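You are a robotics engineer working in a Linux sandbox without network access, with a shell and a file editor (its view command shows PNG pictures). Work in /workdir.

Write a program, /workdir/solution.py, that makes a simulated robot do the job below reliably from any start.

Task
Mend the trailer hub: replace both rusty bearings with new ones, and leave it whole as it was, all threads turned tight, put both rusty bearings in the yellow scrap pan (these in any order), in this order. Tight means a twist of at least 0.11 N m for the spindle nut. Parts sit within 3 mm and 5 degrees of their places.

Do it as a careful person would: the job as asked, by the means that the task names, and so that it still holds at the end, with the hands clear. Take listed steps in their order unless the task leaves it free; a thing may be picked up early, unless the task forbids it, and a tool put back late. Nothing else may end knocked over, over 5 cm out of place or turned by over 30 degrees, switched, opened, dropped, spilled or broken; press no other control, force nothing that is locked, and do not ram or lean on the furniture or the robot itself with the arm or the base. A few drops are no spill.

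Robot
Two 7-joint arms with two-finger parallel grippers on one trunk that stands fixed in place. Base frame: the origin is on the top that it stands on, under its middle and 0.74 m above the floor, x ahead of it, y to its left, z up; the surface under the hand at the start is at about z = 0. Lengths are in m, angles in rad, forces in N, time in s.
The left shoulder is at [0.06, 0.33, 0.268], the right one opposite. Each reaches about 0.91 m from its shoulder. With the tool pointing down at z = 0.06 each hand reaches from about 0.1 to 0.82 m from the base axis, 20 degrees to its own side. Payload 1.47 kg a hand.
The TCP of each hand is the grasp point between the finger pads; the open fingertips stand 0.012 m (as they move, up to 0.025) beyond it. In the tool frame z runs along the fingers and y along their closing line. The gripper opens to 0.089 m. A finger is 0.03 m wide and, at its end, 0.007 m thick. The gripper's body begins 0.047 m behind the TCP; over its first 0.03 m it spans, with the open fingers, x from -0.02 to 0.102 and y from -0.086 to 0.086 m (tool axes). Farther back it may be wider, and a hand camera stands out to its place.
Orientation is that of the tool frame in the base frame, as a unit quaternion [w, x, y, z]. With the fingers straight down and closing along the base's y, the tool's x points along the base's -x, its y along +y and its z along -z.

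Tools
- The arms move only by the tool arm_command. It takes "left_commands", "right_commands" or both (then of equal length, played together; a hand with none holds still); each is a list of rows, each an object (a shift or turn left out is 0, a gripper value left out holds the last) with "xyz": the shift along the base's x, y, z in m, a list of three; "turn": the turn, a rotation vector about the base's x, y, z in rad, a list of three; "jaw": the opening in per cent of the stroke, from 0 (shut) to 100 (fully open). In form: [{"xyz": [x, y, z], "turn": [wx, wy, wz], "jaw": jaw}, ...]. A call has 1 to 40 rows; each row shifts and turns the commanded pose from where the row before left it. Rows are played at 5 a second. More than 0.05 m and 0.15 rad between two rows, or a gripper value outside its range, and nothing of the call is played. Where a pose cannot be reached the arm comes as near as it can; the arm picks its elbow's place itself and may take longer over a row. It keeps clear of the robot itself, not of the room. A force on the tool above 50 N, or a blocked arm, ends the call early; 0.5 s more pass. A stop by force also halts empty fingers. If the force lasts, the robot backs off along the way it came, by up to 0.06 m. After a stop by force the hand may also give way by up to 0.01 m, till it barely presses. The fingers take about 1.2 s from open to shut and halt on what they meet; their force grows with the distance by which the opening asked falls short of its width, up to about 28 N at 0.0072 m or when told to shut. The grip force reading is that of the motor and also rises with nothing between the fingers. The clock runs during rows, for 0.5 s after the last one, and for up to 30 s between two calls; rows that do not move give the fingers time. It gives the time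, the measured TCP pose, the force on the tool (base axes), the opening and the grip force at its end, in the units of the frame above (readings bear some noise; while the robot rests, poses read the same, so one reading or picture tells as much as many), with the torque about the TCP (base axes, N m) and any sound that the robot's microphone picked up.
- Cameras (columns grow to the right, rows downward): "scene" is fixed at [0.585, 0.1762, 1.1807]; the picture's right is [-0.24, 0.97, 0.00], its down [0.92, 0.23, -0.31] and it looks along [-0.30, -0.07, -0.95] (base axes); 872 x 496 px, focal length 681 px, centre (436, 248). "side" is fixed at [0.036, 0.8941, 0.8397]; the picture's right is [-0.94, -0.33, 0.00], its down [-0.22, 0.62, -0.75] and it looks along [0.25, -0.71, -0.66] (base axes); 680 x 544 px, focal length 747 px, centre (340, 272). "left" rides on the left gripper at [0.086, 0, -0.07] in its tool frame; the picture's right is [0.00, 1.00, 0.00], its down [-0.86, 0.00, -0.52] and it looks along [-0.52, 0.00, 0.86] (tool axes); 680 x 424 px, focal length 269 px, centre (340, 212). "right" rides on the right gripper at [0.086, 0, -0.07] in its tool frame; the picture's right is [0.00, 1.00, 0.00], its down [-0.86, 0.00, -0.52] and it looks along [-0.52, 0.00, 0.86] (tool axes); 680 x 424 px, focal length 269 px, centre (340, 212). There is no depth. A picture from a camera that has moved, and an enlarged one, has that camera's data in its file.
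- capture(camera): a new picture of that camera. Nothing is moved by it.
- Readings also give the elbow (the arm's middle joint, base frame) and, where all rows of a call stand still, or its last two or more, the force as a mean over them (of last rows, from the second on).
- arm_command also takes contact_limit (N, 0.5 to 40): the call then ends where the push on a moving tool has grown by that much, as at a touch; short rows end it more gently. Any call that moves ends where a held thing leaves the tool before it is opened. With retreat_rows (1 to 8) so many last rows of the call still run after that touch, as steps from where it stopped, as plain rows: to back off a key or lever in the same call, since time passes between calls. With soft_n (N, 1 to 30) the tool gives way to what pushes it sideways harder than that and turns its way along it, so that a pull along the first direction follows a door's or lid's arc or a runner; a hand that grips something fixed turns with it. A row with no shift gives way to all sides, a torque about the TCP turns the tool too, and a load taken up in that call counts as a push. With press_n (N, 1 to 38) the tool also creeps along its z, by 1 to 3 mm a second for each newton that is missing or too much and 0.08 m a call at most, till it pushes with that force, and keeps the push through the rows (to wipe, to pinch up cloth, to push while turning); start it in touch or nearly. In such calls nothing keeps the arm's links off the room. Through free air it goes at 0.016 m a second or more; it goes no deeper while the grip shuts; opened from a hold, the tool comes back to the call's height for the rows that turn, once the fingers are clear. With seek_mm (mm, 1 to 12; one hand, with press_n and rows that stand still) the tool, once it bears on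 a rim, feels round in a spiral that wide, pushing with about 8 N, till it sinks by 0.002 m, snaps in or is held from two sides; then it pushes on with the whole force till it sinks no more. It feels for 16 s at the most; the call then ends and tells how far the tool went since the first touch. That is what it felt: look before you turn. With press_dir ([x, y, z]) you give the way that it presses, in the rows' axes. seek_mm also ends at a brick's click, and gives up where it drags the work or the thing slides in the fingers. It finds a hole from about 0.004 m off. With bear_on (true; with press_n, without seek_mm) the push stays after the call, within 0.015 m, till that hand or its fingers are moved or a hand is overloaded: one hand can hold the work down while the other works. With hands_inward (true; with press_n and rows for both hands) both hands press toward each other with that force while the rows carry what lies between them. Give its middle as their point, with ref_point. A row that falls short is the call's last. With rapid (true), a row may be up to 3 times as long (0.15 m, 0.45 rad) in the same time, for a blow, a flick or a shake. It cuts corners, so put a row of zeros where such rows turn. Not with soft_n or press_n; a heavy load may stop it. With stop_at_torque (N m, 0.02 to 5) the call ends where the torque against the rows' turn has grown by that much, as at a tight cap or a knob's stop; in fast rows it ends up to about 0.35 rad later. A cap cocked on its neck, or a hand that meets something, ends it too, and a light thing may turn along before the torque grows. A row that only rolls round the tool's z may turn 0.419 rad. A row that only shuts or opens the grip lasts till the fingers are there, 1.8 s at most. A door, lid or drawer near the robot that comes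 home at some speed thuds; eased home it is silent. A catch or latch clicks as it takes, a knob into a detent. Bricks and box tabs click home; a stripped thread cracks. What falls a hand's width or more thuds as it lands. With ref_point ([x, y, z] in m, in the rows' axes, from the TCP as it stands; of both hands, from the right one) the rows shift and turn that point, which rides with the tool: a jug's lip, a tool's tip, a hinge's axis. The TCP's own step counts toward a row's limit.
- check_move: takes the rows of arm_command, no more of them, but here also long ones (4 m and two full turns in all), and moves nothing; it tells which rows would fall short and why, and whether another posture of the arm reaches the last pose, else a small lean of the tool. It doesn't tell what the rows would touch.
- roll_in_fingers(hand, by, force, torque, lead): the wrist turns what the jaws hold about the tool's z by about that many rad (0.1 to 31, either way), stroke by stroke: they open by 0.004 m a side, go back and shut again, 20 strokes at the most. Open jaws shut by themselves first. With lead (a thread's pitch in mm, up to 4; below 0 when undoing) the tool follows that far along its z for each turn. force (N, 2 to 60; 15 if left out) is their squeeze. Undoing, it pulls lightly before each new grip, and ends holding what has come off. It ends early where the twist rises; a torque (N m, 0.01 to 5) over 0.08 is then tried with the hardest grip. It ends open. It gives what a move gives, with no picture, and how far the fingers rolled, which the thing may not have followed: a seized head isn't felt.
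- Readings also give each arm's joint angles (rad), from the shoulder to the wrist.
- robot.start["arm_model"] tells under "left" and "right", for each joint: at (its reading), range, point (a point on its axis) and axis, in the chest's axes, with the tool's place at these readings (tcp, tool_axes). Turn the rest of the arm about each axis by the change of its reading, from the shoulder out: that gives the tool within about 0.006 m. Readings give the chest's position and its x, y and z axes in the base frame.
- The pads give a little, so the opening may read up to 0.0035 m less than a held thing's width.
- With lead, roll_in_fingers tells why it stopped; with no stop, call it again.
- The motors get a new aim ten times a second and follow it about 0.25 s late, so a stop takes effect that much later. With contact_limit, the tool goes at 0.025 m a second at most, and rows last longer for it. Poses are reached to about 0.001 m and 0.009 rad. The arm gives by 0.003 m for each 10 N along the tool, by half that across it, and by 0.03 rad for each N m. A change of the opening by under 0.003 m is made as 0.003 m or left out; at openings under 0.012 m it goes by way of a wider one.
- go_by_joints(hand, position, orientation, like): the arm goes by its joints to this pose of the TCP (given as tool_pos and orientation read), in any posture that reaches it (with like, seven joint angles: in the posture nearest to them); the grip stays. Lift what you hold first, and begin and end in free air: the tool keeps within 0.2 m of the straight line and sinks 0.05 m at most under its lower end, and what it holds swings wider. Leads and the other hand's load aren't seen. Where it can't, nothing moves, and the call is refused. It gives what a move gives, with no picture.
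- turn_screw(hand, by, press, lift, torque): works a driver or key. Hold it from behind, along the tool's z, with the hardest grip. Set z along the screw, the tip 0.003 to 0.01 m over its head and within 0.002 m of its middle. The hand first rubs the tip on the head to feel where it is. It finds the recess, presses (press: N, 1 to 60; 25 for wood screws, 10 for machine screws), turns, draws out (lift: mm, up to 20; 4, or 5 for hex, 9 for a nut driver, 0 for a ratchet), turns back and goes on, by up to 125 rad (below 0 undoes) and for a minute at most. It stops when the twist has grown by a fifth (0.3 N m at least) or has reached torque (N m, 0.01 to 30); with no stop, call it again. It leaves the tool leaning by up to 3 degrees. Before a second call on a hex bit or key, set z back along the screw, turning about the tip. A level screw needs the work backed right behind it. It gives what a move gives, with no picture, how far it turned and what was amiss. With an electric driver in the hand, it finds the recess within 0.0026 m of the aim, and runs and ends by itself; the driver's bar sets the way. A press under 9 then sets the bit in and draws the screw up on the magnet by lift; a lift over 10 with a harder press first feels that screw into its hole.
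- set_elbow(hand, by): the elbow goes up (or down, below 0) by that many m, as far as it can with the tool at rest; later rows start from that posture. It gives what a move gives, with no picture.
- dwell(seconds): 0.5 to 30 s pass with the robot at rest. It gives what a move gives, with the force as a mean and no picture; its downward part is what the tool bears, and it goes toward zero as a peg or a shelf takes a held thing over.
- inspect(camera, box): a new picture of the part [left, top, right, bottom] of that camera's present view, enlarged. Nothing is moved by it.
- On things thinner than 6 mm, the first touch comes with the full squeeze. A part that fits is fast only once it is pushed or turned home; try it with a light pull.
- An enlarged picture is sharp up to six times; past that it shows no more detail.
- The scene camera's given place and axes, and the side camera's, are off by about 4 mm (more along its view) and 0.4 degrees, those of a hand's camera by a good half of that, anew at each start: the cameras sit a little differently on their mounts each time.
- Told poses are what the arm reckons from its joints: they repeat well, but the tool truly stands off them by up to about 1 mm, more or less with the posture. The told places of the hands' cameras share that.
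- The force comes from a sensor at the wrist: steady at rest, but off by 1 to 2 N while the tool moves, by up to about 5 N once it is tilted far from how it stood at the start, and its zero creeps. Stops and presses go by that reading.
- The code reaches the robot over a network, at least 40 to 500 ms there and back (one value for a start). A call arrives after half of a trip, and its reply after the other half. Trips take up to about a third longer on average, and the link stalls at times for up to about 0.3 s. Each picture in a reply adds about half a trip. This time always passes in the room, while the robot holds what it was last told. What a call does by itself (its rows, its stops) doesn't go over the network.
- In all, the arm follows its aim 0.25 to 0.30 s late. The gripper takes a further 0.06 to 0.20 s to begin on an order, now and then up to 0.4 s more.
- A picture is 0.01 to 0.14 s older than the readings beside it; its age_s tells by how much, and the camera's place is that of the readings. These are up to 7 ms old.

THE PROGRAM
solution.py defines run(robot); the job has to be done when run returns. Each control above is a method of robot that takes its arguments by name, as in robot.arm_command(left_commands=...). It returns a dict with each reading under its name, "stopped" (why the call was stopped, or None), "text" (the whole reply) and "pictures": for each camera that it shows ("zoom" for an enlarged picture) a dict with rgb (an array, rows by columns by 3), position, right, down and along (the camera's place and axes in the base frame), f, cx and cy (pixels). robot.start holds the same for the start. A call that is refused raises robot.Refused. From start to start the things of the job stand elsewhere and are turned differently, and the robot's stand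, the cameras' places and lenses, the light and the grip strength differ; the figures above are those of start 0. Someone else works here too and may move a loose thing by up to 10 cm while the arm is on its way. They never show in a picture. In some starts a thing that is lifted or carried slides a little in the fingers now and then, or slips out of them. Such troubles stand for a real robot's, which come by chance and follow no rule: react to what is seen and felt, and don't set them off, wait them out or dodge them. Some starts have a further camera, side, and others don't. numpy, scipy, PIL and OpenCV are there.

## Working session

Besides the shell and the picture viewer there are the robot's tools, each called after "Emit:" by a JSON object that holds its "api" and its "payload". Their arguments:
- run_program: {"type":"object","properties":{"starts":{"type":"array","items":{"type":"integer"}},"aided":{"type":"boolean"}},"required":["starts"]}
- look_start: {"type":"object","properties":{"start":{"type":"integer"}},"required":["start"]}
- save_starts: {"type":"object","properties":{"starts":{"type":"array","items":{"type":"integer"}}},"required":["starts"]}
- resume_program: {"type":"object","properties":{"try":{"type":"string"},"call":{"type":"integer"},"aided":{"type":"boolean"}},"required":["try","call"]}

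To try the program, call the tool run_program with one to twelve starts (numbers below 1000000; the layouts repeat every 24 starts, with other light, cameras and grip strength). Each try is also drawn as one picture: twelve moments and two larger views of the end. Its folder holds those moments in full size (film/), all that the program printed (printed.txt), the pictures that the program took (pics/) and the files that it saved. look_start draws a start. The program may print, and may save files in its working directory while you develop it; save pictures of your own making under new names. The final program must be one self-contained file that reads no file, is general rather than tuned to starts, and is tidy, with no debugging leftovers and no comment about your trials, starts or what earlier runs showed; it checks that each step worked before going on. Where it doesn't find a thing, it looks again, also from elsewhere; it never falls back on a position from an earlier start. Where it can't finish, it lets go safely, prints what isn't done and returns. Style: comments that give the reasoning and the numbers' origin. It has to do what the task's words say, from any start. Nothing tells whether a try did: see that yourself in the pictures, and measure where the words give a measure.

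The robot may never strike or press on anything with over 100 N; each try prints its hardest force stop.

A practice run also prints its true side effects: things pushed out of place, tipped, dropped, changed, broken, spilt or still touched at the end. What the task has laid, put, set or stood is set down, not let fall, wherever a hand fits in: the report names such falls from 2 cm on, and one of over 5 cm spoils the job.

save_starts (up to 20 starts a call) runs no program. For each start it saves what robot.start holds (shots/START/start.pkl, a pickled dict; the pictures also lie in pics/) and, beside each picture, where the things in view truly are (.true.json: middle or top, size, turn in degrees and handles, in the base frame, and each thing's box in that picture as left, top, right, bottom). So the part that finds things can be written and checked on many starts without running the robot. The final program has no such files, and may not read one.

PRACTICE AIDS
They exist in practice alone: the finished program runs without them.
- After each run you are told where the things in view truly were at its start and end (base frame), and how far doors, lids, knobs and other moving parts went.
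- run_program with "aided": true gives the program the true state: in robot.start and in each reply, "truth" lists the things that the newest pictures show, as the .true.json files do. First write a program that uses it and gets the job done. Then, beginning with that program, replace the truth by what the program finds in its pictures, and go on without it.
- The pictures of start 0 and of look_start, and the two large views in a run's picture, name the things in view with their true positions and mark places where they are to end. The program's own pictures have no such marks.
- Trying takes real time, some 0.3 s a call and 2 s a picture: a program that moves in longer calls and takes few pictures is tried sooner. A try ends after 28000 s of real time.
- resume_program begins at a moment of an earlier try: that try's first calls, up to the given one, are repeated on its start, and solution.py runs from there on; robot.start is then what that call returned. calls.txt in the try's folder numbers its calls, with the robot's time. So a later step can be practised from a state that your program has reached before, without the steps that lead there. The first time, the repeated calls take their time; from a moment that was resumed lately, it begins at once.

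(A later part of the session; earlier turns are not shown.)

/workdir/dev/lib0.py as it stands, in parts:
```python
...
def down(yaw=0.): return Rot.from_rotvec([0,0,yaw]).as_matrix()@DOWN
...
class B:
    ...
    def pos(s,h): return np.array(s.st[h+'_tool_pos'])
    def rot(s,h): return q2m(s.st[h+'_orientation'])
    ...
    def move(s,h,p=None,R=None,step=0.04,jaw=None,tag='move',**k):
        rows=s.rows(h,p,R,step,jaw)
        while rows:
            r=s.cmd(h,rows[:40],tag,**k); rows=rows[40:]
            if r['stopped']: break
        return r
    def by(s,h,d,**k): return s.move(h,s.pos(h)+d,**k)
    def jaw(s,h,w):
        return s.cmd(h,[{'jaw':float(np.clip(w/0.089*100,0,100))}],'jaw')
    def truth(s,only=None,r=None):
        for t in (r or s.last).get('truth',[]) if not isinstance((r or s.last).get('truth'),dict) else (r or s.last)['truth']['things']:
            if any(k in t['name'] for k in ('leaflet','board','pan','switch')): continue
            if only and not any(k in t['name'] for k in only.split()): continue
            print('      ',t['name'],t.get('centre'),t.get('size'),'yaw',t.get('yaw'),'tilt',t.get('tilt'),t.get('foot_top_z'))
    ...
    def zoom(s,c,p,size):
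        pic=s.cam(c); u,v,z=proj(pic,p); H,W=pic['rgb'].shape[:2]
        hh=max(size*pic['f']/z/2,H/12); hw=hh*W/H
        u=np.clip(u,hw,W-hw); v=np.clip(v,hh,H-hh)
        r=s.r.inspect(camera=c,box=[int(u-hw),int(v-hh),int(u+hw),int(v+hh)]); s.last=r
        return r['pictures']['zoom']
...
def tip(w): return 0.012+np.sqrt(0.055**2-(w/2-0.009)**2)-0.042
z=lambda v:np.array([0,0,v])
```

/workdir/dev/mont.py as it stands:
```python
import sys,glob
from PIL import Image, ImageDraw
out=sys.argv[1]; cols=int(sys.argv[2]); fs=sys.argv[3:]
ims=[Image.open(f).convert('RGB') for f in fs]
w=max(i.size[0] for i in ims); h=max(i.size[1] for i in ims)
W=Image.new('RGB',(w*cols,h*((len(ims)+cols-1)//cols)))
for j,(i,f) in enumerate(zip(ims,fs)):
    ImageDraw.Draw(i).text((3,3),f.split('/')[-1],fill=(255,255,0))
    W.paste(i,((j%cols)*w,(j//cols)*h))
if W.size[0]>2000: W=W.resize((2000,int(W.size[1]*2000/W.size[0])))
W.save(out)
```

```bash
cd /workdir; cat > dev/e7.py <<'EOF'
def run(robot):
    b=B(robot); H=np.array([0.24,0.25,0]); h='right'
    b.move('left',[0.28,0.56,0.2],down(-np.pi/2))
    b.move('left',[0.26,0.43,0.12],Rot.from_rotvec([-0.6,0,0]).as_matrix()@down(-np.pi/2))
    print(b.st['left_joint angles'])
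    b.move(h,[0.3,0,0.25],down(0))
    b.move(h,[0.3,0,0.25],down(-np.pi/2))
    b.move(h,[0.3,0,0.25],down(-np.pi))
    print(b.st['right_joint angles'])
    R=down(-np.pi)
    def park(p,foot_below,w):
        b.move(h,[p[0],p[1],max(b.pos(h)[2],0.2)],R)
        b.move(h,[p[0],p[1],0.017+foot_below+0.008])
        b.by(h,z(-0.02),contact_limit=3)
        b.jaw(h,w)
        b.by(h,z(0.06))
        b.zoom(h,[p[0],p[1],0.03],0.08 if w<0.07 else 0.14)
        b.move(h,[p[0],p[1],0.22])
    for name,w,ztip,foot,p,up in [('washer',0.036,0.138,0.137,[0.2,0.1],0.03),('rusty',0.041,0.1285,0.119,[0.28,0.1],0.045),('hub body',0.058,0.103,0.073,[0.31,-0.0],0.095),('spacer',0.031,0.1,0.085,[0.2,0.02],0.08),('rusty',0.041,0.07,0.067,[0.32,-0.12],0.1)]:
        b.jaw(h,w+0.015)
        b.move(h,H+z(0.2),R)
        b.zoom(h,H+z(0.125),0.08); b.truth(name+' stand')
        b.zoom('left',H+z(0.115),0.10)
        b.move(h,H+z(ztip+tip(w)),R)
        print(b.st['right_joint angles'])
        b.jaw(h,0)
        for i in range(3): b.by(h,z(0.003))
        b.by(h,z(up),step=0.01)
        b.zoom('left',H+z(0.17),0.12); b.truth(name+' stand')
        b.zoom(h,b.pos(h)+z(-0.025),0.08)
        park(p,ztip-foot+tip(w),w+0.015)
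    b.move(h,H+z(0.2),R)
    b.zoom(h,H+z(0.125),0.08); b.truth()
    b.zoom('left',H+z(0.095),0.15)
EOF
cat dev/lib0.py dev/e7.py > solution.py
```

```text
(no output)
```

Emit:
{"api": "resume_program", "payload": {"try": "runs/009_start1", "call": 74, "aided": true}}

```text
start 1: the program ran to its end; ended at 422 s after 130 calls; force stops 1, the hardest at 50 N; side effects: none; picture: runs/010_start1/film.png
truly, at the start (base frame, m): new blue bearing middle [0.254, -0.175, 0.024], turned 45.0 degrees; new blue bearing middle [0.246, -0.062, 0.026], turned 108.0 degrees; hub body middle [0.24, 0.25, 0.1], turned -90.0 degrees; dust cap middle [0.24, 0.25, 0.144], turned -90.0 degrees; yellow scrap pan inside top [0.54, -0.27, 0.004], turned -90.0 degrees; hub leaflet middle [0.532, 0.238, 0.133], turned -82.0 degrees; axle stand middle [0.24, 0.25, 0.085], turned -90.0 degrees; hub board middle [0.28, 0.0, 0.009], turned -90.0 degrees
truly, at the end (base frame, m): new blue bearing middle [0.254, -0.175, 0.024], turned 45.0 degrees; new blue bearing middle [0.246, -0.062, 0.026], turned 108.0 degrees; brass spacer middle [0.2, 0.021, 0.034], turned -91.0 degrees; hub body middle [0.31, 0.001, 0.044], turned -89.0 degrees; thrust washer middle [0.2, 0.1, 0.02], turned -90.0 degrees; spindle nut middle [0.2, 0.52, 0.008], turned -151.0 degrees; dust cap middle [0.3, 0.449, 0.025], turned -90.0 degrees; rusty bearing middle [0.238, 0.246, 0.076], turned -90.0 degrees; rusty bearing middle [0.283, 0.117, 0.038], turned 153.0 degrees; yellow scrap pan inside top [0.54, -0.27, 0.004], turned -90.0 degrees; axle stand middle [0.239, 0.246, 0.085], turned -90.0 degrees; hub leaflet middle [0.532, 0.238, 0.133], turned -82.0 degrees; hub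 board middle [0.28, 0.0, 0.009], turned -90.0 degrees
.041, 0.018] yaw -90.0 tilt 0 [0.067, 0.085]
       rusty bearing [0.283, 0.117, 0.038] [0.041, 0.041, 0.018] yaw 153.0 tilt 90 [0.016, 0.06]
       axle stand [0.239, 0.246, 0.085] [0.16, 0.12, 0.14] yaw -90.0 tilt 0 [0.015, 0.155]
move t 410.2 right [ 0.3197 -0.1201  0.2004] F [-0.4, -0.7, 0.0] T [0.09, -0.04, 0.0] w 0.0 g 21.9 stop False pics []
    >> ['stops so far: 1, the hardest at 50 N']
move t 411.7 right [ 0.3203 -0.12    0.0519] F [-0.5, -0.9, 0.2] T [0.12, -0.05, 0.0] w 0.0 g 21.4 stop False pics []
    >> ['stops so far: 1, the hardest at 50 N']
move t 413.2 right [ 0.3208 -0.1196  0.0412] F [-0.9, -1.6, 3.8] T [0.07, 0.04, 0.01] w 0.0 g 21.4 stop True pics []
    >> ['stops so far: 1, the hardest at 50 N', "stopped in row 1 (right hand): the force on the tool changed by as much as was asked; the commanded pose now lies on the row's line, as far along as the tool got"]
jaw t 415.0 right [ 0.3199 -0.1199  0.0412] F [-0.5, -0.7, 0.3] T [0.1, -0.05, 0.0] w 0.0557 g 0.0 stop False pics []
    >> ['stops so far: 1, the hardest at 50 N']
move t 416.1 right [ 0.3199 -0.1204  0.1012] F [-0.6, -0.6, 0.5] T [0.09, -0.07, 0.0] w 0.0557 g 0.1 stop False pics []
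    >> ['stops so far: 1, the hardest at 50 N']
move t 417.9 right [ 0.3204 -0.1199  0.2204] F [-0.3, -0.7, 0.2] T [0.1, 0.0, 0.0] w 0.0557 g 0.0 stop False pics []
    >> ['stops so far: 1, the hardest at 50 N']
move t 420.6 right [0.2406 0.2512 0.2002] F [-0.3, -0.5, 0.4] T [0.09, -0.04, -0.01] w 0.0557 g 0.0 stop False pics []
    >> ['stops so far: 1, the hardest at 50 N']
       new blue bearing [0.254, -0.175, 0.024] [0.041, 0.041, 0.018] yaw 45.0 tilt 0 [0.015, 0.033]
       new blue bearing [0.246, -0.062, 0.026] [0.041, 0.041, 0.018] yaw 108.0 tilt 0 [0.017, 0.035]
       brass spacer [0.2, 0.021, 0.034] [0.032, 0.032, 0.034] yaw -91.0 tilt 0 [0.017, 0.051]
       hub body [0.31, 0.001, 0.044] [0.112, 0.112, 0.054] yaw -89.0 tilt 0 [0.017, 0.071]
       thrust washer [0.2, 0.1, 0.02] [0.036, 0.036, 0.006] yaw -90.0 tilt 0 [0.017, 0.023]
       spindle nut [0.2, 0.52, 0.008] [0.03, 0.035, 0.015] yaw -151.0 tilt 0 [0.0, 0.015]
       dust cap [0.3, 0.449, 0.025] [0.059, 0.059, 0.05] yaw -90.0 tilt 0 [0.0, 0.05]
       rusty bearing [0.238, 0.246, 0.076] [0.041, 0.041, 0.018] yaw -90.0 tilt 0 [0.067, 0.085]
       rusty bearing [0.283, 0.117, 0.038] [0.041, 0.041, 0.018] yaw 153.0 tilt 90 [0.016, 0.06]
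       axle stand [0.239, 0.246, 0.085] [0.16, 0.12, 0.14] yaw -90.0 tilt 0 [0.015, 0.155]
```

```bash
cd /workdir; grep -v "stops so far: 1, the hardest at 50 N'\]" runs/010_start1/printed.txt | cut -c1-200 | grep -v "^jaw.* g 0" | head -110 | awk 'NR<=110' | grep -E "stop True|>>|w 0.0 |^\[|^  |g 2" | head -90; python3 dev/mont.py pics/z.png 4 runs/010_start1/pics/*zoom.png
```

```text
[-0.511, -0.332, -0.33, 2.724, 0.318, 1.203, 0.583]
[1.452, -0.248, -0.468, 2.211, -0.126, 1.15, 1.049]
       thrust washer [0.239, 0.25, 0.14] [0.036, 0.036, 0.006] yaw -90.0 tilt 0 [0.137, 0.143]
       axle stand [0.24, 0.25, 0.085] [0.16, 0.12, 0.14] yaw -90.0 tilt 0 [0.015, 0.155]
[1.545, 0.538, -0.351, 1.532, 0.197, 1.098, 1.15]
jaw t 311.0 right [0.2399 0.2496 0.1626] F [-0.6, -0.5, 0.6] T [0.07, -0.08, 0.01] w 0.0359 g 27.9 stop False pics []
move t 311.9 right [0.2398 0.2494 0.1651] F [-0.7, -0.5, 0.0] T [0.07, -0.11, 0.01] w 0.0359 g 28.0 stop False pics []
move t 312.8 right [0.2395 0.2497 0.1682] F [-0.7, -0.4, -0.1] T [0.05, -0.11, 0.0] w 0.0359 g 27.6 stop False pics []
move t 313.8 right [0.2399 0.25   0.1714] F [-0.7, -0.5, 0.0] T [0.06, -0.09, 0.0] w 0.0359 g 27.9 stop False pics []
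move t 315.1 right [0.2395 0.2497 0.2009] F [-0.6, -0.2, -0.2] T [0.03, -0.09, -0.01] w 0.0359 g 27.4 stop False pics []
       thrust washer [0.239, 0.25, 0.179] [0.036, 0.036, 0.006] yaw -90.0 tilt 0 [0.176, 0.182]
       axle stand [0.24, 0.25, 0.085] [0.16, 0.12, 0.14] yaw -90.0 tilt 0 [0.015, 0.155]
move t 318.3 right [0.2    0.101  0.2018] F [-0.7, -0.5, 0.0] T [0.07, -0.11, 0.0] w 0.0359 g 28.2 stop False pics []
move t 320.0 right [0.2008 0.0992 0.0495] F [-0.6, -0.4, 0.2] T [0.05, -0.09, 0.0] w 0.0359 g 27.9 stop False pics []
move t 321.4 right [0.2007 0.0996 0.0418] F [-0.8, -0.5, 0.3] T [0.1, -0.12, 0.0] w 0.0359 g 28.1 stop True pics []
    >> ["stopped in row 1 (right hand): the force on the tool changed by as much as was asked; the commanded pose now lies on the row's line, as far along as the tool got"]
       rusty bearing [0.239, 0.25, 0.076] [0.041, 0.041, 0.018] yaw -90.0 tilt 0 [0.067, 0.085]
       rusty bearing [0.239, 0.25, 0.128] [0.041, 0.041, 0.018] yaw -90.0 tilt 0 [0.119, 0.137]
       axle stand [0.24, 0.25, 0.085] [0.16, 0.12, 0.14] yaw -90.0 tilt 0 [0.015, 0.155]
[1.548, 0.555, -0.354, 1.536, 0.204, 1.086, 1.141]
jaw t 333.5 right [0.2406 0.2499 0.1524] F [-0.5, -0.5, 0.6] T [0.06, -0.07, 0.02] w 0.0409 g 27.2 stop False pics []
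move t 334.4 right [0.2407 0.2499 0.1554] F [-0.7, -0.3, -0.4] T [0.04, -0.1, 0.0] w 0.0409 g 26.9 stop False pics []
move t 335.3 right [0.2405 0.2499 0.1584] F [-0.9, -0.4, -0.3] T [0.07, -0.12, 0.0] w 0.0409 g 26.9 stop False pics []
move t 336.2 right [0.2407 0.2501 0.162 ] F [-0.6, -0.3, -0.3] T [0.04, -0.09, 0.01] w 0.0409 g 26.8 stop False pics []
move t 337.9 right [0.2404 0.2499 0.207 ] F [-0.6, -0.3, -0.3] T [0.03, -0.07, 0.01] w 0.0409 g 26.7 stop False pics []
       rusty bearing [0.239, 0.25, 0.076] [0.041, 0.041, 0.018] yaw -90.0 tilt 0 [0.067, 0.085]
       rusty bearing [0.239, 0.25, 0.182] [0.041, 0.041, 0.018] yaw -96.0 tilt 0 [0.173, 0.191]
       axle stand [0.24, 0.25, 0.085] [0.16, 0.12, 0.14] yaw -90.0 tilt 0 [0.015, 0.155]
move t 340.7 right [0.2797 0.0994 0.2061] F [-0.8, -0.5, 0.1] T [0.07, -0.11, 0.02] w 0.0239 g 1.5 stop True pics []
    >> ['heard: thud', 'stopped in row 4 (right hand): the held thing left the tool; the commanded pose is now the measured one']
move t 341.5 right [0.28   0.0999 0.1974] F [-0.6, -0.3, 0.5] T [0.04, -0.09, 0.0] w 0.0 g 22.7 stop True pics []
    >> ['stopped in row 1 (right hand): the held thing left the tool; the commanded pose is now the measured one']
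move t 343.0 right [0.2799 0.0997 0.1773] F [-0.5, -0.5, 0.3] T [0.08, -0.07, 0.01] w 0.0 g 22.9 stop False pics []
       hub body [0.24, 0.25, 0.1] [0.112, 0.112, 0.054] yaw -90.0 tilt 0 [0.073, 0.127]
       axle stand [0.24, 0.25, 0.085] [0.16, 0.12, 0.14] yaw -90.0 tilt 0 [0.015, 0.155]
[1.501, 0.576, -0.291, 1.574, 0.183, 1.016, 1.161]
jaw t 354.5 right [0.2397 0.2497 0.124 ] F [-0.4, -0.6, 0.4] T [0.06, -0.05, 0.02] w 0.0587 g 28.0 stop False pics []
move t 355.4 right [0.2395 0.249  0.1247] F [-0.4, -0.6, -3.8] T [0.09, -0.05, 0.01] w 0.0587 g 27.7 stop False pics []
move t 356.4 right [0.2403 0.2499 0.1289] F [-0.8, -0.8, -3.7] T [0.08, -0.02, 0.0] w 0.0587 g 27.4 stop False pics []
move t 357.3 right [0.2407 0.2497 0.1317] F [-0.6, -0.8, -3.9] T [0.12, -0.07, 0.0] w 0.0587 g 28.2 stop False pics []
move t 360.0 right [0.2402 0.2495 0.2279] F [-0.3, -0.6, -4.0] T [0.08, -0.04, 0.0] w 0.0587 g 28.3 stop False pics []
       hub body [0.24, 0.25, 0.201] [0.112, 0.112, 0.054] yaw -89.0 tilt 0 [0.174, 0.228]
       axle stand [0.24, 0.25, 0.085] [0.16, 0.12, 0.14] yaw -90.0 tilt 0 [0.015, 0.155]
move t 363.4 right [0.3102 0.0006 0.2284] F [-0.2, -0.5, -4.0] T [0.07, -0.02, 0.0] w 0.0587 g 28.1 stop False pics []
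move t 364.9 right [ 0.3103 -0.0006  0.0762] F [-0.3, -0.6, -3.8] T [0.09, -0.04, 0.02] w 0.0587 g 27.6 stop False pics []
move t 366.2 right [0.3103 0.0006 0.071 ] F [-0.2, -0.9, -2.8] T [0.09, -0.03, 0.01] w 0.0587 g 27.7 stop True pics []
    >> ["stopped in row 1 (right hand): the force on the tool changed by as much as was asked; the commanded pose now lies on the row's line, as far along as the tool got"]
       brass spacer [0.24, 0.25, 0.102] [0.032, 0.032, 0.034] yaw -90.0 tilt 0 [0.085, 0.119]
       axle stand [0.24, 0.25, 0.085] [0.16, 0.12, 0.14] yaw -90.0 tilt 0 [0.015, 0.155]
[1.471, 0.576, -0.253, 1.564, 0.154, 1.023, 1.178]
jaw t 377.9 right [0.2394 0.2504 0.1253] F [-0.7, -1.4, 0.2] T [0.07, -0.06, 0.0] w 0.0319 g 27.8 stop False pics []
move t 378.8 right [0.2396 0.2504 0.1279] F [-0.5, -0.8, -0.7] T [0.09, -0.05, 0.0] w 0.0319 g 27.7 stop False pics []
move t 379.8 right [0.2397 0.2505 0.1307] F [-0.9, -2.5, -0.5] T [0.07, -0.06, 0.01] w 0.0319 g 27.8 stop False pics []
move t 380.7 right [0.2397 0.2503 0.1336] F [-0.2, -1.1, -0.5] T [0.07, -0.03, 0.01] w 0.0319 g 28.3 stop False pics []
move t 383.2 right [0.2398 0.2507 0.2151] F [-0.3, -0.5, -0.4] T [0.06, -0.04, 0.01] w 0.0319 g 28.5 stop False pics []
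       brass spacer [0.24, 0.251, 0.192] [0.032, 0.032, 0.034] yaw -90.0 tilt 0 [0.175, 0.209]
       axle stand [0.24, 0.25, 0.085] [0.16, 0.12, 0.14] yaw -90.0 tilt 0 [0.015, 0.155]
move t 386.2 right [0.2004 0.0198 0.2143] F [-0.5, -0.4, -0.5] T [0.06, -0.06, 0.01] w 0.0319 g 27.8 stop False pics []
move t 387.7 right [0.2002 0.0194 0.0652] F [-0.6, -0.4, -0.4] T [0.03, -0.08, 0.01] w 0.0319 g 27.9 stop False pics []
move t 389.1 right [0.2004 0.0203 0.0565] F [-0.6, -0.3, -0.4] T [0.05, -0.08, 0.0] w 0.0319 g 27.6 stop True pics []
    >> ["stopped in row 1 (right hand): the force on the tool changed by as much as was asked; the commanded pose now lies on the row's line, as far along as the tool got"]
       rusty bearing [0.24, 0.25, 0.076] [0.041, 0.041, 0.018] yaw -90.0 tilt 0 [0.067, 0.085]
       rusty bearing [0.283, 0.117, 0.038] [0.041, 0.041, 0.018] yaw 153.0 tilt 90 [0.016, 0.06]
       axle stand [0.24, 0.25, 0.085] [0.16, 0.12, 0.14] yaw -90.0 tilt 0 [0.015, 0.155]
move t 399.1 right [0.24   0.25   0.1081] F [-0.8, -1.6, 3.3] T [0.13, -0.04, 0.01] w 0.0564 g 0.1 stop True pics []
    >> ['stops so far: 1, the hardest at 50 N', 'stopped in row 3 (right hand): the force on the tool passed its limit at 50 N (the readings are from after the stop); the commanded pose is now the mea
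[1.438, 0.59, -0.211, 1.588, 0.14, 0.977, 1.185]
jaw t 401.0 right [0.2403 0.2496 0.1099] F [-0.9, -2.6, 5.7] T [-0.19, 0.0, -0.03] w 0.0249 g 27.7 stop False pics []
move t 402.1 right [0.2403 0.2496 0.1099] F [0.6, 1.8, -2.1] T [0.3, -0.08, 0.06] w 0.0249 g 27.6 stop False pics []
move t 403.0 right [0.2403 0.2496 0.1099] F [0.9, 3.1, -6.5] T [0.33, -0.08, 0.03] w 0.0249 g 27.7 stop False pics []
move t 403.9 right [0.2399 0.2487 0.1099] F [1.1, 3.6, -9.8] T [0.1, -0.03, -0.03] w 0.0249 g 27.9 stop False pics []
move t 406.4 right [0.2409 0.25   0.2003] F [-0.3, -0.6, 0.2] T [0.09, -0.04, 0.0] w 0.0 g 21.9 stop True pics []
    >> ['stops so far: 1, the hardest at 50 N', 'stopped in row 9 (right hand): the held thing left the tool; the commanded pose is now the measured one']
       rusty bearing [0.238, 0.246, 0.076] [0.041, 0.041, 0.018] yaw -90.0 tilt 0 [0.067, 0.085]
       rusty bearing [0.283, 0.117, 0.038] [0.041, 0.041, 0.018] yaw 153.0 tilt 90 [0.016, 0.06]
       axle stand [0.239, 0.246, 0.085] [0.16, 0.12, 0.14] yaw -90.0 tilt 0 [0.015, 0.155]
move t 410.2 right [ 0.3197 -0.1201  0.2004] F [-0.4, -0.7, 0.0] T [0.09, -0.04, 0.0] w 0.0 g 21.9 stop False pics []
move t 411.7 right [ 0.3203 -0.12    0.0519] F [-0.5, -0.9, 0.2] T [0.12, -0.05, 0.0] w 0.0 g 21.4 stop False pics []
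move t 413.2 right [ 0.3208 -0.1196  0.0412] F [-0.9, -1.6, 3.8] T [0.07, 0.04, 0.01] w 0.0 g 21.4 stop True pics []
    >> ['stops so far: 1, the hardest at 50 N', "stopped in row 1 (right hand): the force on the tool changed by as much as was asked; the commanded pose now lies on the row's line, as far along as th
       new blue bearing [0.254, -0.175, 0.024] [0.041, 0.041, 0.018] yaw 45.0 tilt 0 [0.015, 0.033]
       new blue bearing [0.246, -0.062, 0.026] [0.041, 0.041, 0.018] yaw 108.0 tilt 0 [0.017, 0.035]
       brass spacer [0.2, 0.021, 0.034] [0.032, 0.032, 0.034] yaw -91.0 tilt 0 [0.017, 0.051]
       hub body [0.31, 0.001, 0.044] [0.112, 0.112, 0.054] yaw -89.0 tilt 0 [0.017, 0.071]
       thrust washer [0.2, 0.1, 0.02] [0.036, 0.036, 0.006] yaw -90.0 tilt 0 [0.017, 0.023]
```

View /workdir/pics/z.png

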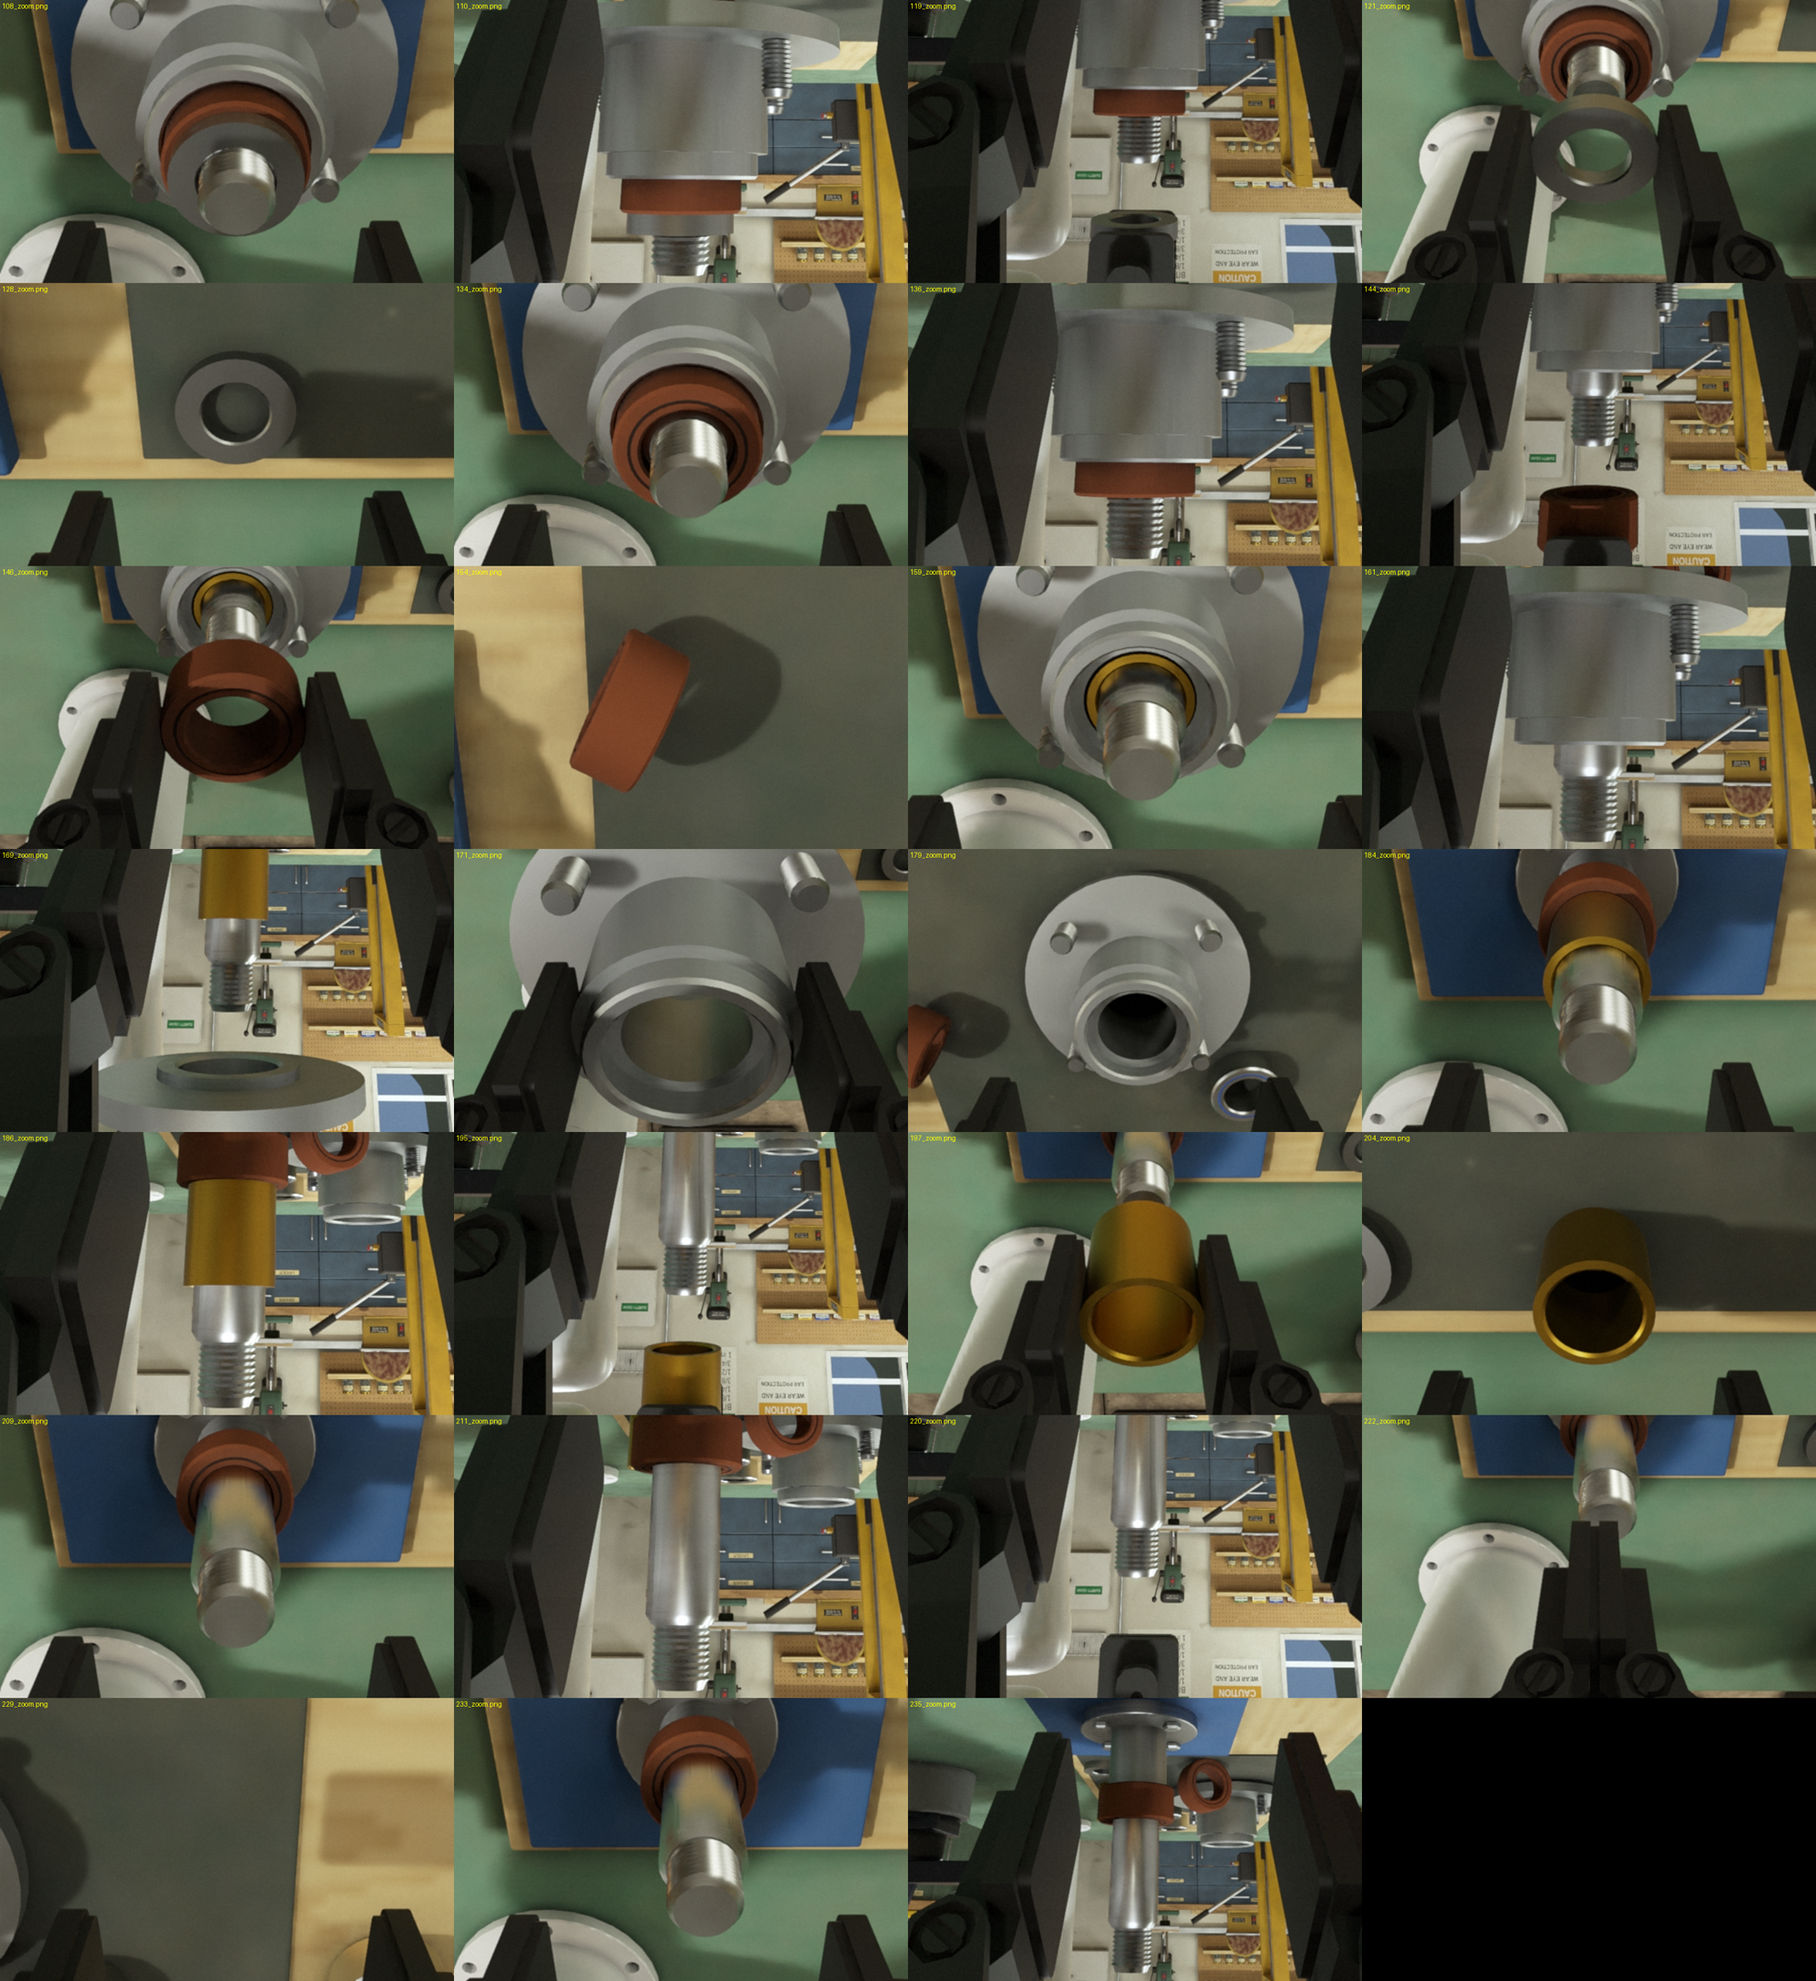

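```bash
cd /workdir; cat > dev/e8.py <<'EOF'
def lean(yaw,th): return down(yaw)@Rot.from_rotvec([0,th,0]).as_matrix()
def run(robot):
    b=B(robot); h='right'
    print(lean(-np.pi/2,0.7))
    # left arm round its base
    p=b.pos('left'); 
    b.move('left',[0.36,0.45,0.40],down(0.4))
    b.move('left',[0.16,0.64,0.40],down(1.25))
    print(b.st['left_joint angles'],b.st['left_elbow'])
    b.move(h,[0.3,0,0.35],down(0))
    b.move(h,[0.3,0,0.35],down(-np.pi/2))
    print(b.st['right_joint angles'])
    def chk(p,yaw,th,zh=0.2):
        R0=b.rot(h); p0=b.pos(h)
        rows=[{'xyz':[0,0,0],'turn':[0,0,yaw+np.pi/2]}]
        w=Rot.from_matrix(lean(yaw,th)@down(yaw).T).as_rotvec()
        rows.append({'xyz':(np.array([p[0],p[1],zh])-p0).tolist(),'turn':w.tolist()})
        rows.append({'xyz':[0,0,p[2]-zh]})
        r=robot.check_move(right_commands=rows)
        return r
    r=chk([0.24,0.35,0.17],0,0); print(r)
    for H in ([0.24,0.35],[0.24,0.25]):
      for zz in (0.125,0.17):
        print(H,zz,[(y,'every' in chk(H+[zz],np.radians(y),0,0.25)['text']) for y in (60,30,0,-30,-60,-90,-120,-180,-210,-240,-270,-300)])
      for th in (0.75,-0.75):
        print(H,th,[(y,'every' in chk(H+[0.085],np.radians(y),th)['text']) for y in (60,30,0,-30,-60,-90,-120,-150,-180,-210,-240,-270)])
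    for P in ([0.16,-0.278],[0.187,-0.325],[0.218,-0.335],[0.16,-0.157],[0.16,0.0]):
      for th in (0,0.4,-0.4,0.75,-0.75):
        print(P,th,[y for y in (60,0,-45,-90,-135,-180,-225,-270) if 'every' in chk(P+[0.035],np.radians(y),th,0.15)['text']])
    print(chk([0.16,-0.278,0.035],0,0,0.15)['text'])
    robot.capture(camera='scene')
EOF
cat dev/lib0.py dev/e8.py > solution.py
```

```text
(no output)
```

Emit:
{"api": "run_program", "payload": {"starts": [0], "aided": true}}

```text
start 0: the program ran to its end; ended at 64 s after 303 calls; force stops 0; side effects: none; picture: runs/011_start0/film.png
truly, at the start (base frame, m): new blue bearing middle [0.226, 0.197, 0.026], turned -138.0 degrees; new blue bearing middle [0.308, -0.186, 0.024], turned 92.0 degrees; hub body middle [0.24, 0.35, 0.1], turned -90.0 degrees; dust cap middle [0.24, 0.35, 0.144], turned -90.0 degrees; yellow scrap pan inside top [0.54, -0.17, 0.004], turned -90.0 degrees; hub leaflet middle [0.546, 0.211, 0.133], turned -100.0 degrees; axle stand middle [0.24, 0.35, 0.085], turned -90.0 degrees; hub board middle [0.28, 0.1, 0.009], turned -90.0 degrees
truly, at the end (base frame, m): new blue bearing middle [0.226, 0.197, 0.026], turned -138.0 degrees; new blue bearing middle [0.308, -0.186, 0.024], turned 92.0 degrees; hub body middle [0.24, 0.35, 0.1], turned -90.0 degrees; dust cap middle [0.24, 0.35, 0.144], turned -90.0 degrees; yellow scrap pan inside top [0.54, -0.17, 0.004], turned -90.0 degrees; hub board middle [0.28, 0.1, 0.009], turned -90.0 degrees; hub leaflet middle [0.546, 0.211, 0.133], turned -100.0 degrees
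35] 0.17 [(60, False), (30, False), (0, False), (-30, False), (-60, False), (-90, False), (-120, False), (-180, False), (-210, False), (-240, False), (-270, False), (-300, False)]
[0.24, 0.35] 0.75 [(60, False), (30, False), (0, False), (-30, True), (-60, True), (-90, False), (-120, False), (-150, False), (-180, False), (-210, False), (-240, False), (-270, False)]
[0.24, 0.35] -0.75 [(60, False), (30, False), (0, False), (-30, False), (-60, False), (-90, False), (-120, False), (-150, False), (-180, False), (-210, True), (-240, True), (-270, False)]
[0.24, 0.25] 0.125 [(60, False), (30, False), (0, False), (-30, False), (-60, False), (-90, False), (-120, False), (-180, False), (-210, False), (-240, False), (-270, False), (-300, False)]
[0.24, 0.25] 0.17 [(60, False), (30, False), (0, False), (-30, False), (-60, False), (-90, False), (-120, False), (-180, False), (-210, False), (-240, False), (-270, False), (-300, False)]
[0.24, 0.25] 0.75 [(60, False), (30, False), (0, True), (-30, True), (-60, True), (-90, True), (-120, True), (-150, False), (-180, False), (-210, False), (-240, False), (-270, False)]
[0.24, 0.25] -0.75 [(60, True), (30, False), (0, False), (-30, False), (-60, False), (-90, False), (-120, False), (-150, False), (-180, True), (-210, True), (-240, True), (-270, True)]
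[0.16, -0.278] 0 []
[0.16, -0.278] 0.4 []
[0.16, -0.278] -0.4 [-135]
[0.16, -0.278] 0.75 []
[0.16, -0.278] -0.75 [-135]
[0.187, -0.325] 0 []
[0.187, -0.325] 0.4 []
[0.187, -0.325] -0.4 [-180]
[0.187, -0.325] 0.75 [0]
[0.187, -0.325] -0.75 [-180]
[0.218, -0.335] 0 []
[0.218, -0.335] 0.4 [60, 0, -45]
[0.218, -0.335] -0.4 [-135, -180, -225]
[0.218, -0.335] 0.75 [60, 0, -45, -90]
[0.218, -0.335] -0.75 [-135, -180, -225, -270]
[0.16, -0.157] 0 [60, 0, -45, -90, -135, -180, -225, -270]
[0.16, -0.157] 0.4 [60, 0, -45, -225, -270]
[0.16, -0.157] -0.4 [-45, -90, -135, -180, -225]
[0.16, -0.157] 0.75 [60, 0, -45, -180, -225, -270]
[0.16, -0.157] -0.75 [0, -45, -90, -135, -180, -225]
[0.16, 0.0] 0 [60, 0, -45, -90, -135, -180, -225, -270]
[0.16, 0.0] 0.4 [60, 0, -45, -90, -135, -180, -225, -270]
[0.16, 0.0] -0.4 [60, -45, -90, -135, -180, -225, -270]
[0.16, 0.0] 0.75 [0, -45, -90, -135, -225, -270]
[0.16, 0.0] -0.75 [60, -45, -90, -135, -180, -225, -270]
right hand would fall short: row 2, 3 (row 2: the arm would meet the robot's body; short by 0.035 m and 0.0 rad; no clear posture reaches the last pose from here; it does with the tool turned by [-0.524, 0.0, 0.0] rad about the base axes)
```

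```bash
cd /workdir; head -12 runs/011_start0/printed.txt | cut -c1-600
```

```text
[[-0.      1.     -0.    ]
 [ 0.7648  0.      0.6442]
 [ 0.6442  0.     -0.7648]]
move t 1.3 left [0.3597 0.4495 0.3992] F [-0.2, -0.1, -0.2] T [0.0, -0.02, 0.0] w 0.0888 g 0.1 stop False pics []
move t 4.2 left [0.1612 0.6403 0.4013] F [-0.4, -0.1, 0.1] T [0.02, -0.07, -0.01] w 0.0888 g 0.1 stop False pics []
[-1.454, -0.485, 0.136, 1.995, 0.068, 1.623, 3.063] [0.056, 0.2392, 0.5521]
move t 5.5 right [ 0.2998 -0.0002  0.35  ] F [0.1, 0.2, -0.1] T [-0.03, 0.01, 0.0] w 0.0888 g 0.1 stop False pics []
move t 8.6 right [0.2997 0.0007 0.3509] F [0.0, -0.1, 0.1] T [0.02, -0.01, 0.0] w 0.0888 g 0.0 stop False pics []
[0.6, -0.248, 0.297, 1.936, 0.072, 1.445, -0.695]
{'stopped': None, 'text': 'right hand would fall short: row 2, 3 (row 2: the arm would meet the other arm; short by 0.161 m and 0.0 rad; no clear posture reaches the last pose from here)', 'right hand would fall short': 'row 2, 3 (row 2: the arm would meet the other arm; short by 0.161 m and 0.0 rad; no clear posture reaches the last pose from here)', 'truth': [{'name': 'new blue bearing', 'centre': [0.226, 0.197, 0.026], 'size': [0.041, 0.041, 0.018], 'yaw': -138.0, 'tilt': 0, 'foot_top_z': [0.017, 0.035]}, {'name': 'new blue bearing', 'centre': [0.308, -0.186, 0.024], 'size': [0.041, 0.041, 
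[0.24, 0.35] 0.125 [(60, False), (30, False), (0, False), (-30, False), (-60, False), (-90, False), (-120, False), (-180, False), (-210, False), (-240, False), (-270, False), (-300, False)]
[0.24, 0.35] 0.17 [(60, False), (30, False), (0, False), (-30, False), (-60, False), (-90, False), (-120, False), (-180, False), (-210, False), (-240, False), (-270, False), (-300, False)]
```

View /workdir/runs/011_start0/film.png

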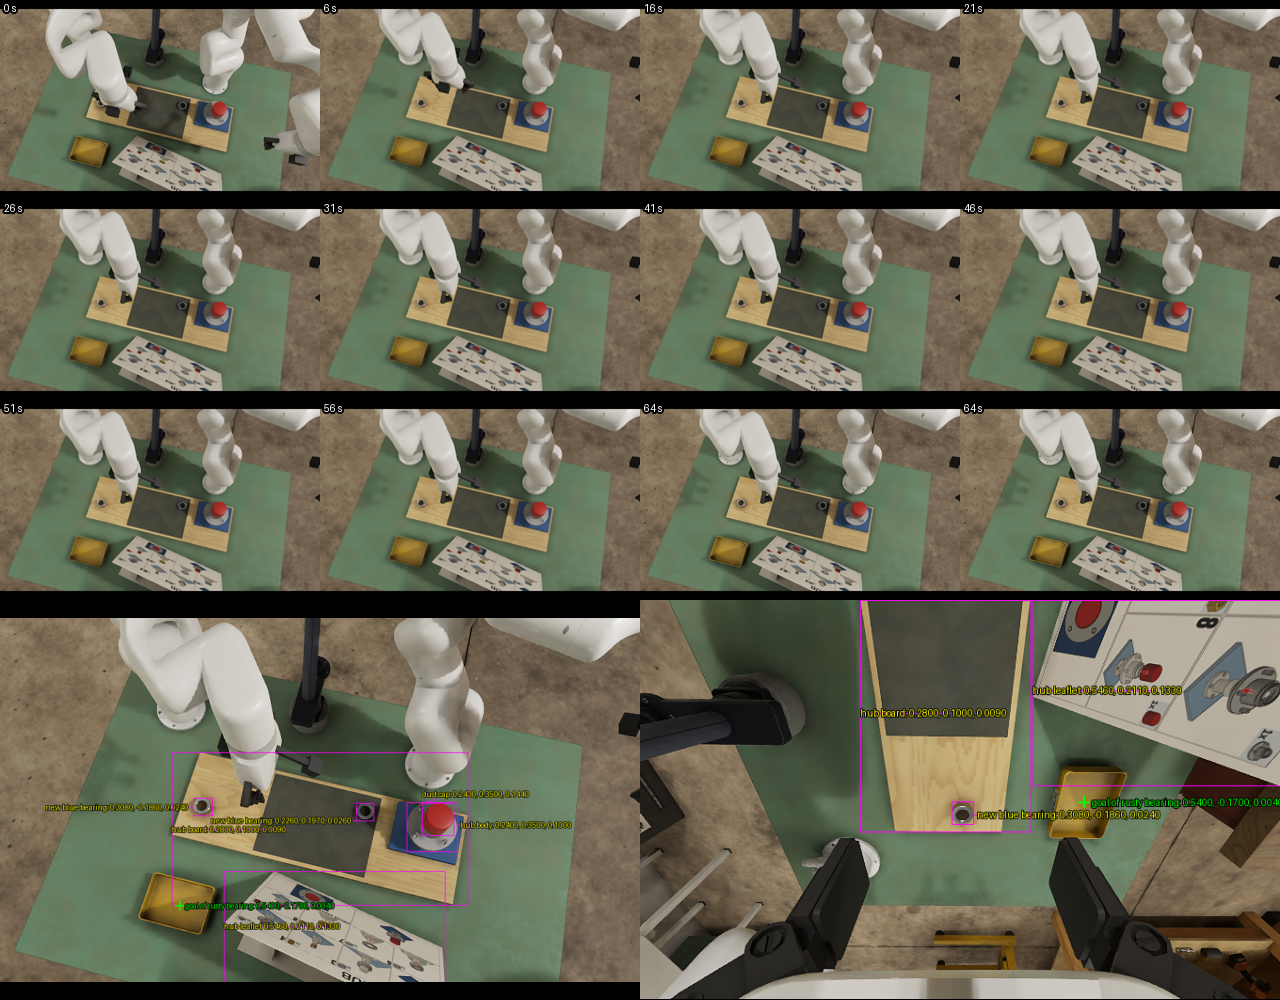

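```bash
cd /workdir; cat > dev/e8.py <<'EOF'
def lean(yaw,th): return down(yaw)@Rot.from_rotvec([0,th,0]).as_matrix()
def run(robot):
    b=B(robot); h='right'
    b.move(h,[0.3,-0.05,0.35],down(0))
    b.move(h,[0.3,-0.05,0.35],down(-np.pi/2))
    def chk(p,yaw,th,zh=0.2):
        R0=b.rot(h); p0=b.pos(h)
        rows=[{'xyz':[0,0,0],'turn':[0,0,yaw+np.pi/2]}]
        w=Rot.from_matrix(lean(yaw,th)@down(yaw).T).as_rotvec()
        rows.append({'xyz':(np.array([p[0],p[1],zh])-p0).tolist(),'turn':w.tolist()})
        rows.append({'xyz':[0,0,p[2]-zh]})
        r=robot.check_move(right_commands=rows)['text']
        return 'ok' if 'every' in r else r[r.find('(row')+1:r.find('m and')].replace('the arm would meet the ','').replace('short by ','')
    for P,yaw in (([0.44,0.62,0.36],0.3),([0.30,0.76,0.36],0.8),([0.1,0.82,0.3],1.2)):
        b.move('left',P,down(yaw))
        print(b.st['left_joint angles'],b.st['left_elbow'])
        for H in ([0.24,0.35],):
            print(H,[(y,chk(H+[0.125],np.radians(y),0,0.23)) for y in (0,-60,-90,-120,-180,-210,-240,-270)])
            print(H,[(y,chk(H+[0.085],np.radians(y),0.75)) for y in (-30,-60,-90,-120)])
        robot.capture(camera='scene')
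EOF
cat dev/lib0.py dev/e8.py > solution.py
```

```text
(no output)
```

Emit:
{"api": "run_program", "payload": {"starts": [0]}}

```text
start 0: the program ran to its end; ended at 18 s after 44 calls; force stops 0; side effects: none; picture: runs/012_start0/film.png
truly, at the start (base frame, m): new blue bearing middle [0.226, 0.197, 0.026], turned -138.0 degrees; new blue bearing middle [0.308, -0.186, 0.024], turned 92.0 degrees; hub body middle [0.24, 0.35, 0.1], turned -90.0 degrees; dust cap middle [0.24, 0.35, 0.144], turned -90.0 degrees; yellow scrap pan inside top [0.54, -0.17, 0.004], turned -90.0 degrees; hub leaflet middle [0.546, 0.211, 0.133], turned -100.0 degrees; axle stand middle [0.24, 0.35, 0.085], turned -90.0 degrees; hub board middle [0.28, 0.1, 0.009], turned -90.0 degrees
truly, at the end (base frame, m): new blue bearing middle [0.226, 0.197, 0.026], turned -138.0 degrees; new blue bearing middle [0.308, -0.186, 0.024], turned 92.0 degrees; hub body middle [0.24, 0.35, 0.1], turned -90.0 degrees; dust cap middle [0.24, 0.35, 0.144], turned -90.0 degrees; yellow scrap pan inside top [0.54, -0.17, 0.004], turned -90.0 degrees; hub board middle [0.28, 0.1, 0.009], turned -90.0 degrees; yellow scrap pan middle [0.54, -0.17, 0.014], turned -90.0 degrees; hub leaflet middle [0.546, 0.211, 0.133], turned -100.0 degrees
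move t 1.3 right [ 0.2998 -0.0508  0.35  ] F [0.2, 0.2, 0.2] T [-0.03, 0.02, 0.0] w 0.0888 g 0.1 stop False pics []
move t 4.4 right [ 0.2996 -0.0488  0.3504] F [0.1, -0.1, 0.1] T [0.02, 0.01, 0.0] w 0.0888 g 0.0 stop False pics []
move t 5.7 left [0.4402 0.6204 0.3598] F [-0.3, -0.2, 0.3] T [0.02, -0.05, 0.0] w 0.0888 g 0.1 stop False pics []
[-0.651, 0.005, -0.002, 1.656, 0.003, 1.48, 2.787] [0.1031, 0.3631, 0.561]
[0.24, 0.35] [(0, 'row 2: other arm; 0.132 '), (-60, 'row 2: the arm is stretched; 0.015 '), (-90, 'row 2: other arm; 0.104 '), (-120, 'row 2: the arm is stretched; 0.017 '), (-180, 'row 2: the arm is stretched; 0.018 '), (-210, 'row 2: the arm is stretched; 0.018 '), (-240, 'row 2: the arm is stretched; 0.018 '), (-270, 'row 2: other arm; 0.104 ')]
[0.24, 0.35] [(-30, 'ok'), (-60, 'ok'), (-90, 'row 2: other arm; 0.075 '), (-120, 'row 2: other arm; 0.13 ')]
move t 10.7 left [0.3011 0.7594 0.3593] F [-0.2, -0.4, -0.1] T [0.06, -0.04, 0.0] w 0.0888 g 0.0 stop False pics []
[-0.845, 0.056, -0.222, 1.6, 0.009, 1.487, 2.875] [0.096, 0.3878, 0.558]
[0.24, 0.35] [(0, 'row 2: other arm; 0.135 '), (-60, 'row 2: other arm; 0.075 '), (-90, 'row 2: other arm; 0.121 '), (-120, 'row 2: other arm; 0.132 '), (-180, 'row 2: the arm is stretched; 0.018 '), (-210, 'row 2: the arm is stretched; 0.018 '), (-240, 'row 2: other arm; 0.075 '), (-270, 'row 2: other arm; 0.121 ')]
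[0.24, 0.35] [(-30, 'ok'), (-60, 'ok'), (-90, 'row 2: other arm; 0.088 '), (-120, 'row 2: other arm; 0.141 ')]
move t 15.2 left [0.0999 0.8194 0.2997] F [-0.6, 0.2, -0.2] T [-0.03, -0.09, 0.01] w 0.0888 g 0.0 stop False pics []
[-1.044, 0.044, -0.457, 1.789, 0.019, 1.312, 2.84] [0.07, 0.3929, 0.559]
[0.24, 0.35] [(0, 'row 2: other arm; 0.124 '), (-60, 'row 2: other arm; 0.069 '), (-90, 'row 2: other arm; 0.116 '), (-120, 'row 2: other arm; 0.136 '), (-180, 'row 2: other arm; 0.058 '), (-210, 'row 2: the arm is stretched; 0.018 '), (-240, 'row 2: other arm; 0.069 '), (-270, 'row 2: other arm; 0.115 ')]
[0.24, 0.35] [(-30, 'ok'), (-60, 'ok'), (-90, 'row 2: other arm; 0.084 '), (-120, 'row 2: other arm; 0.133 ')]
```

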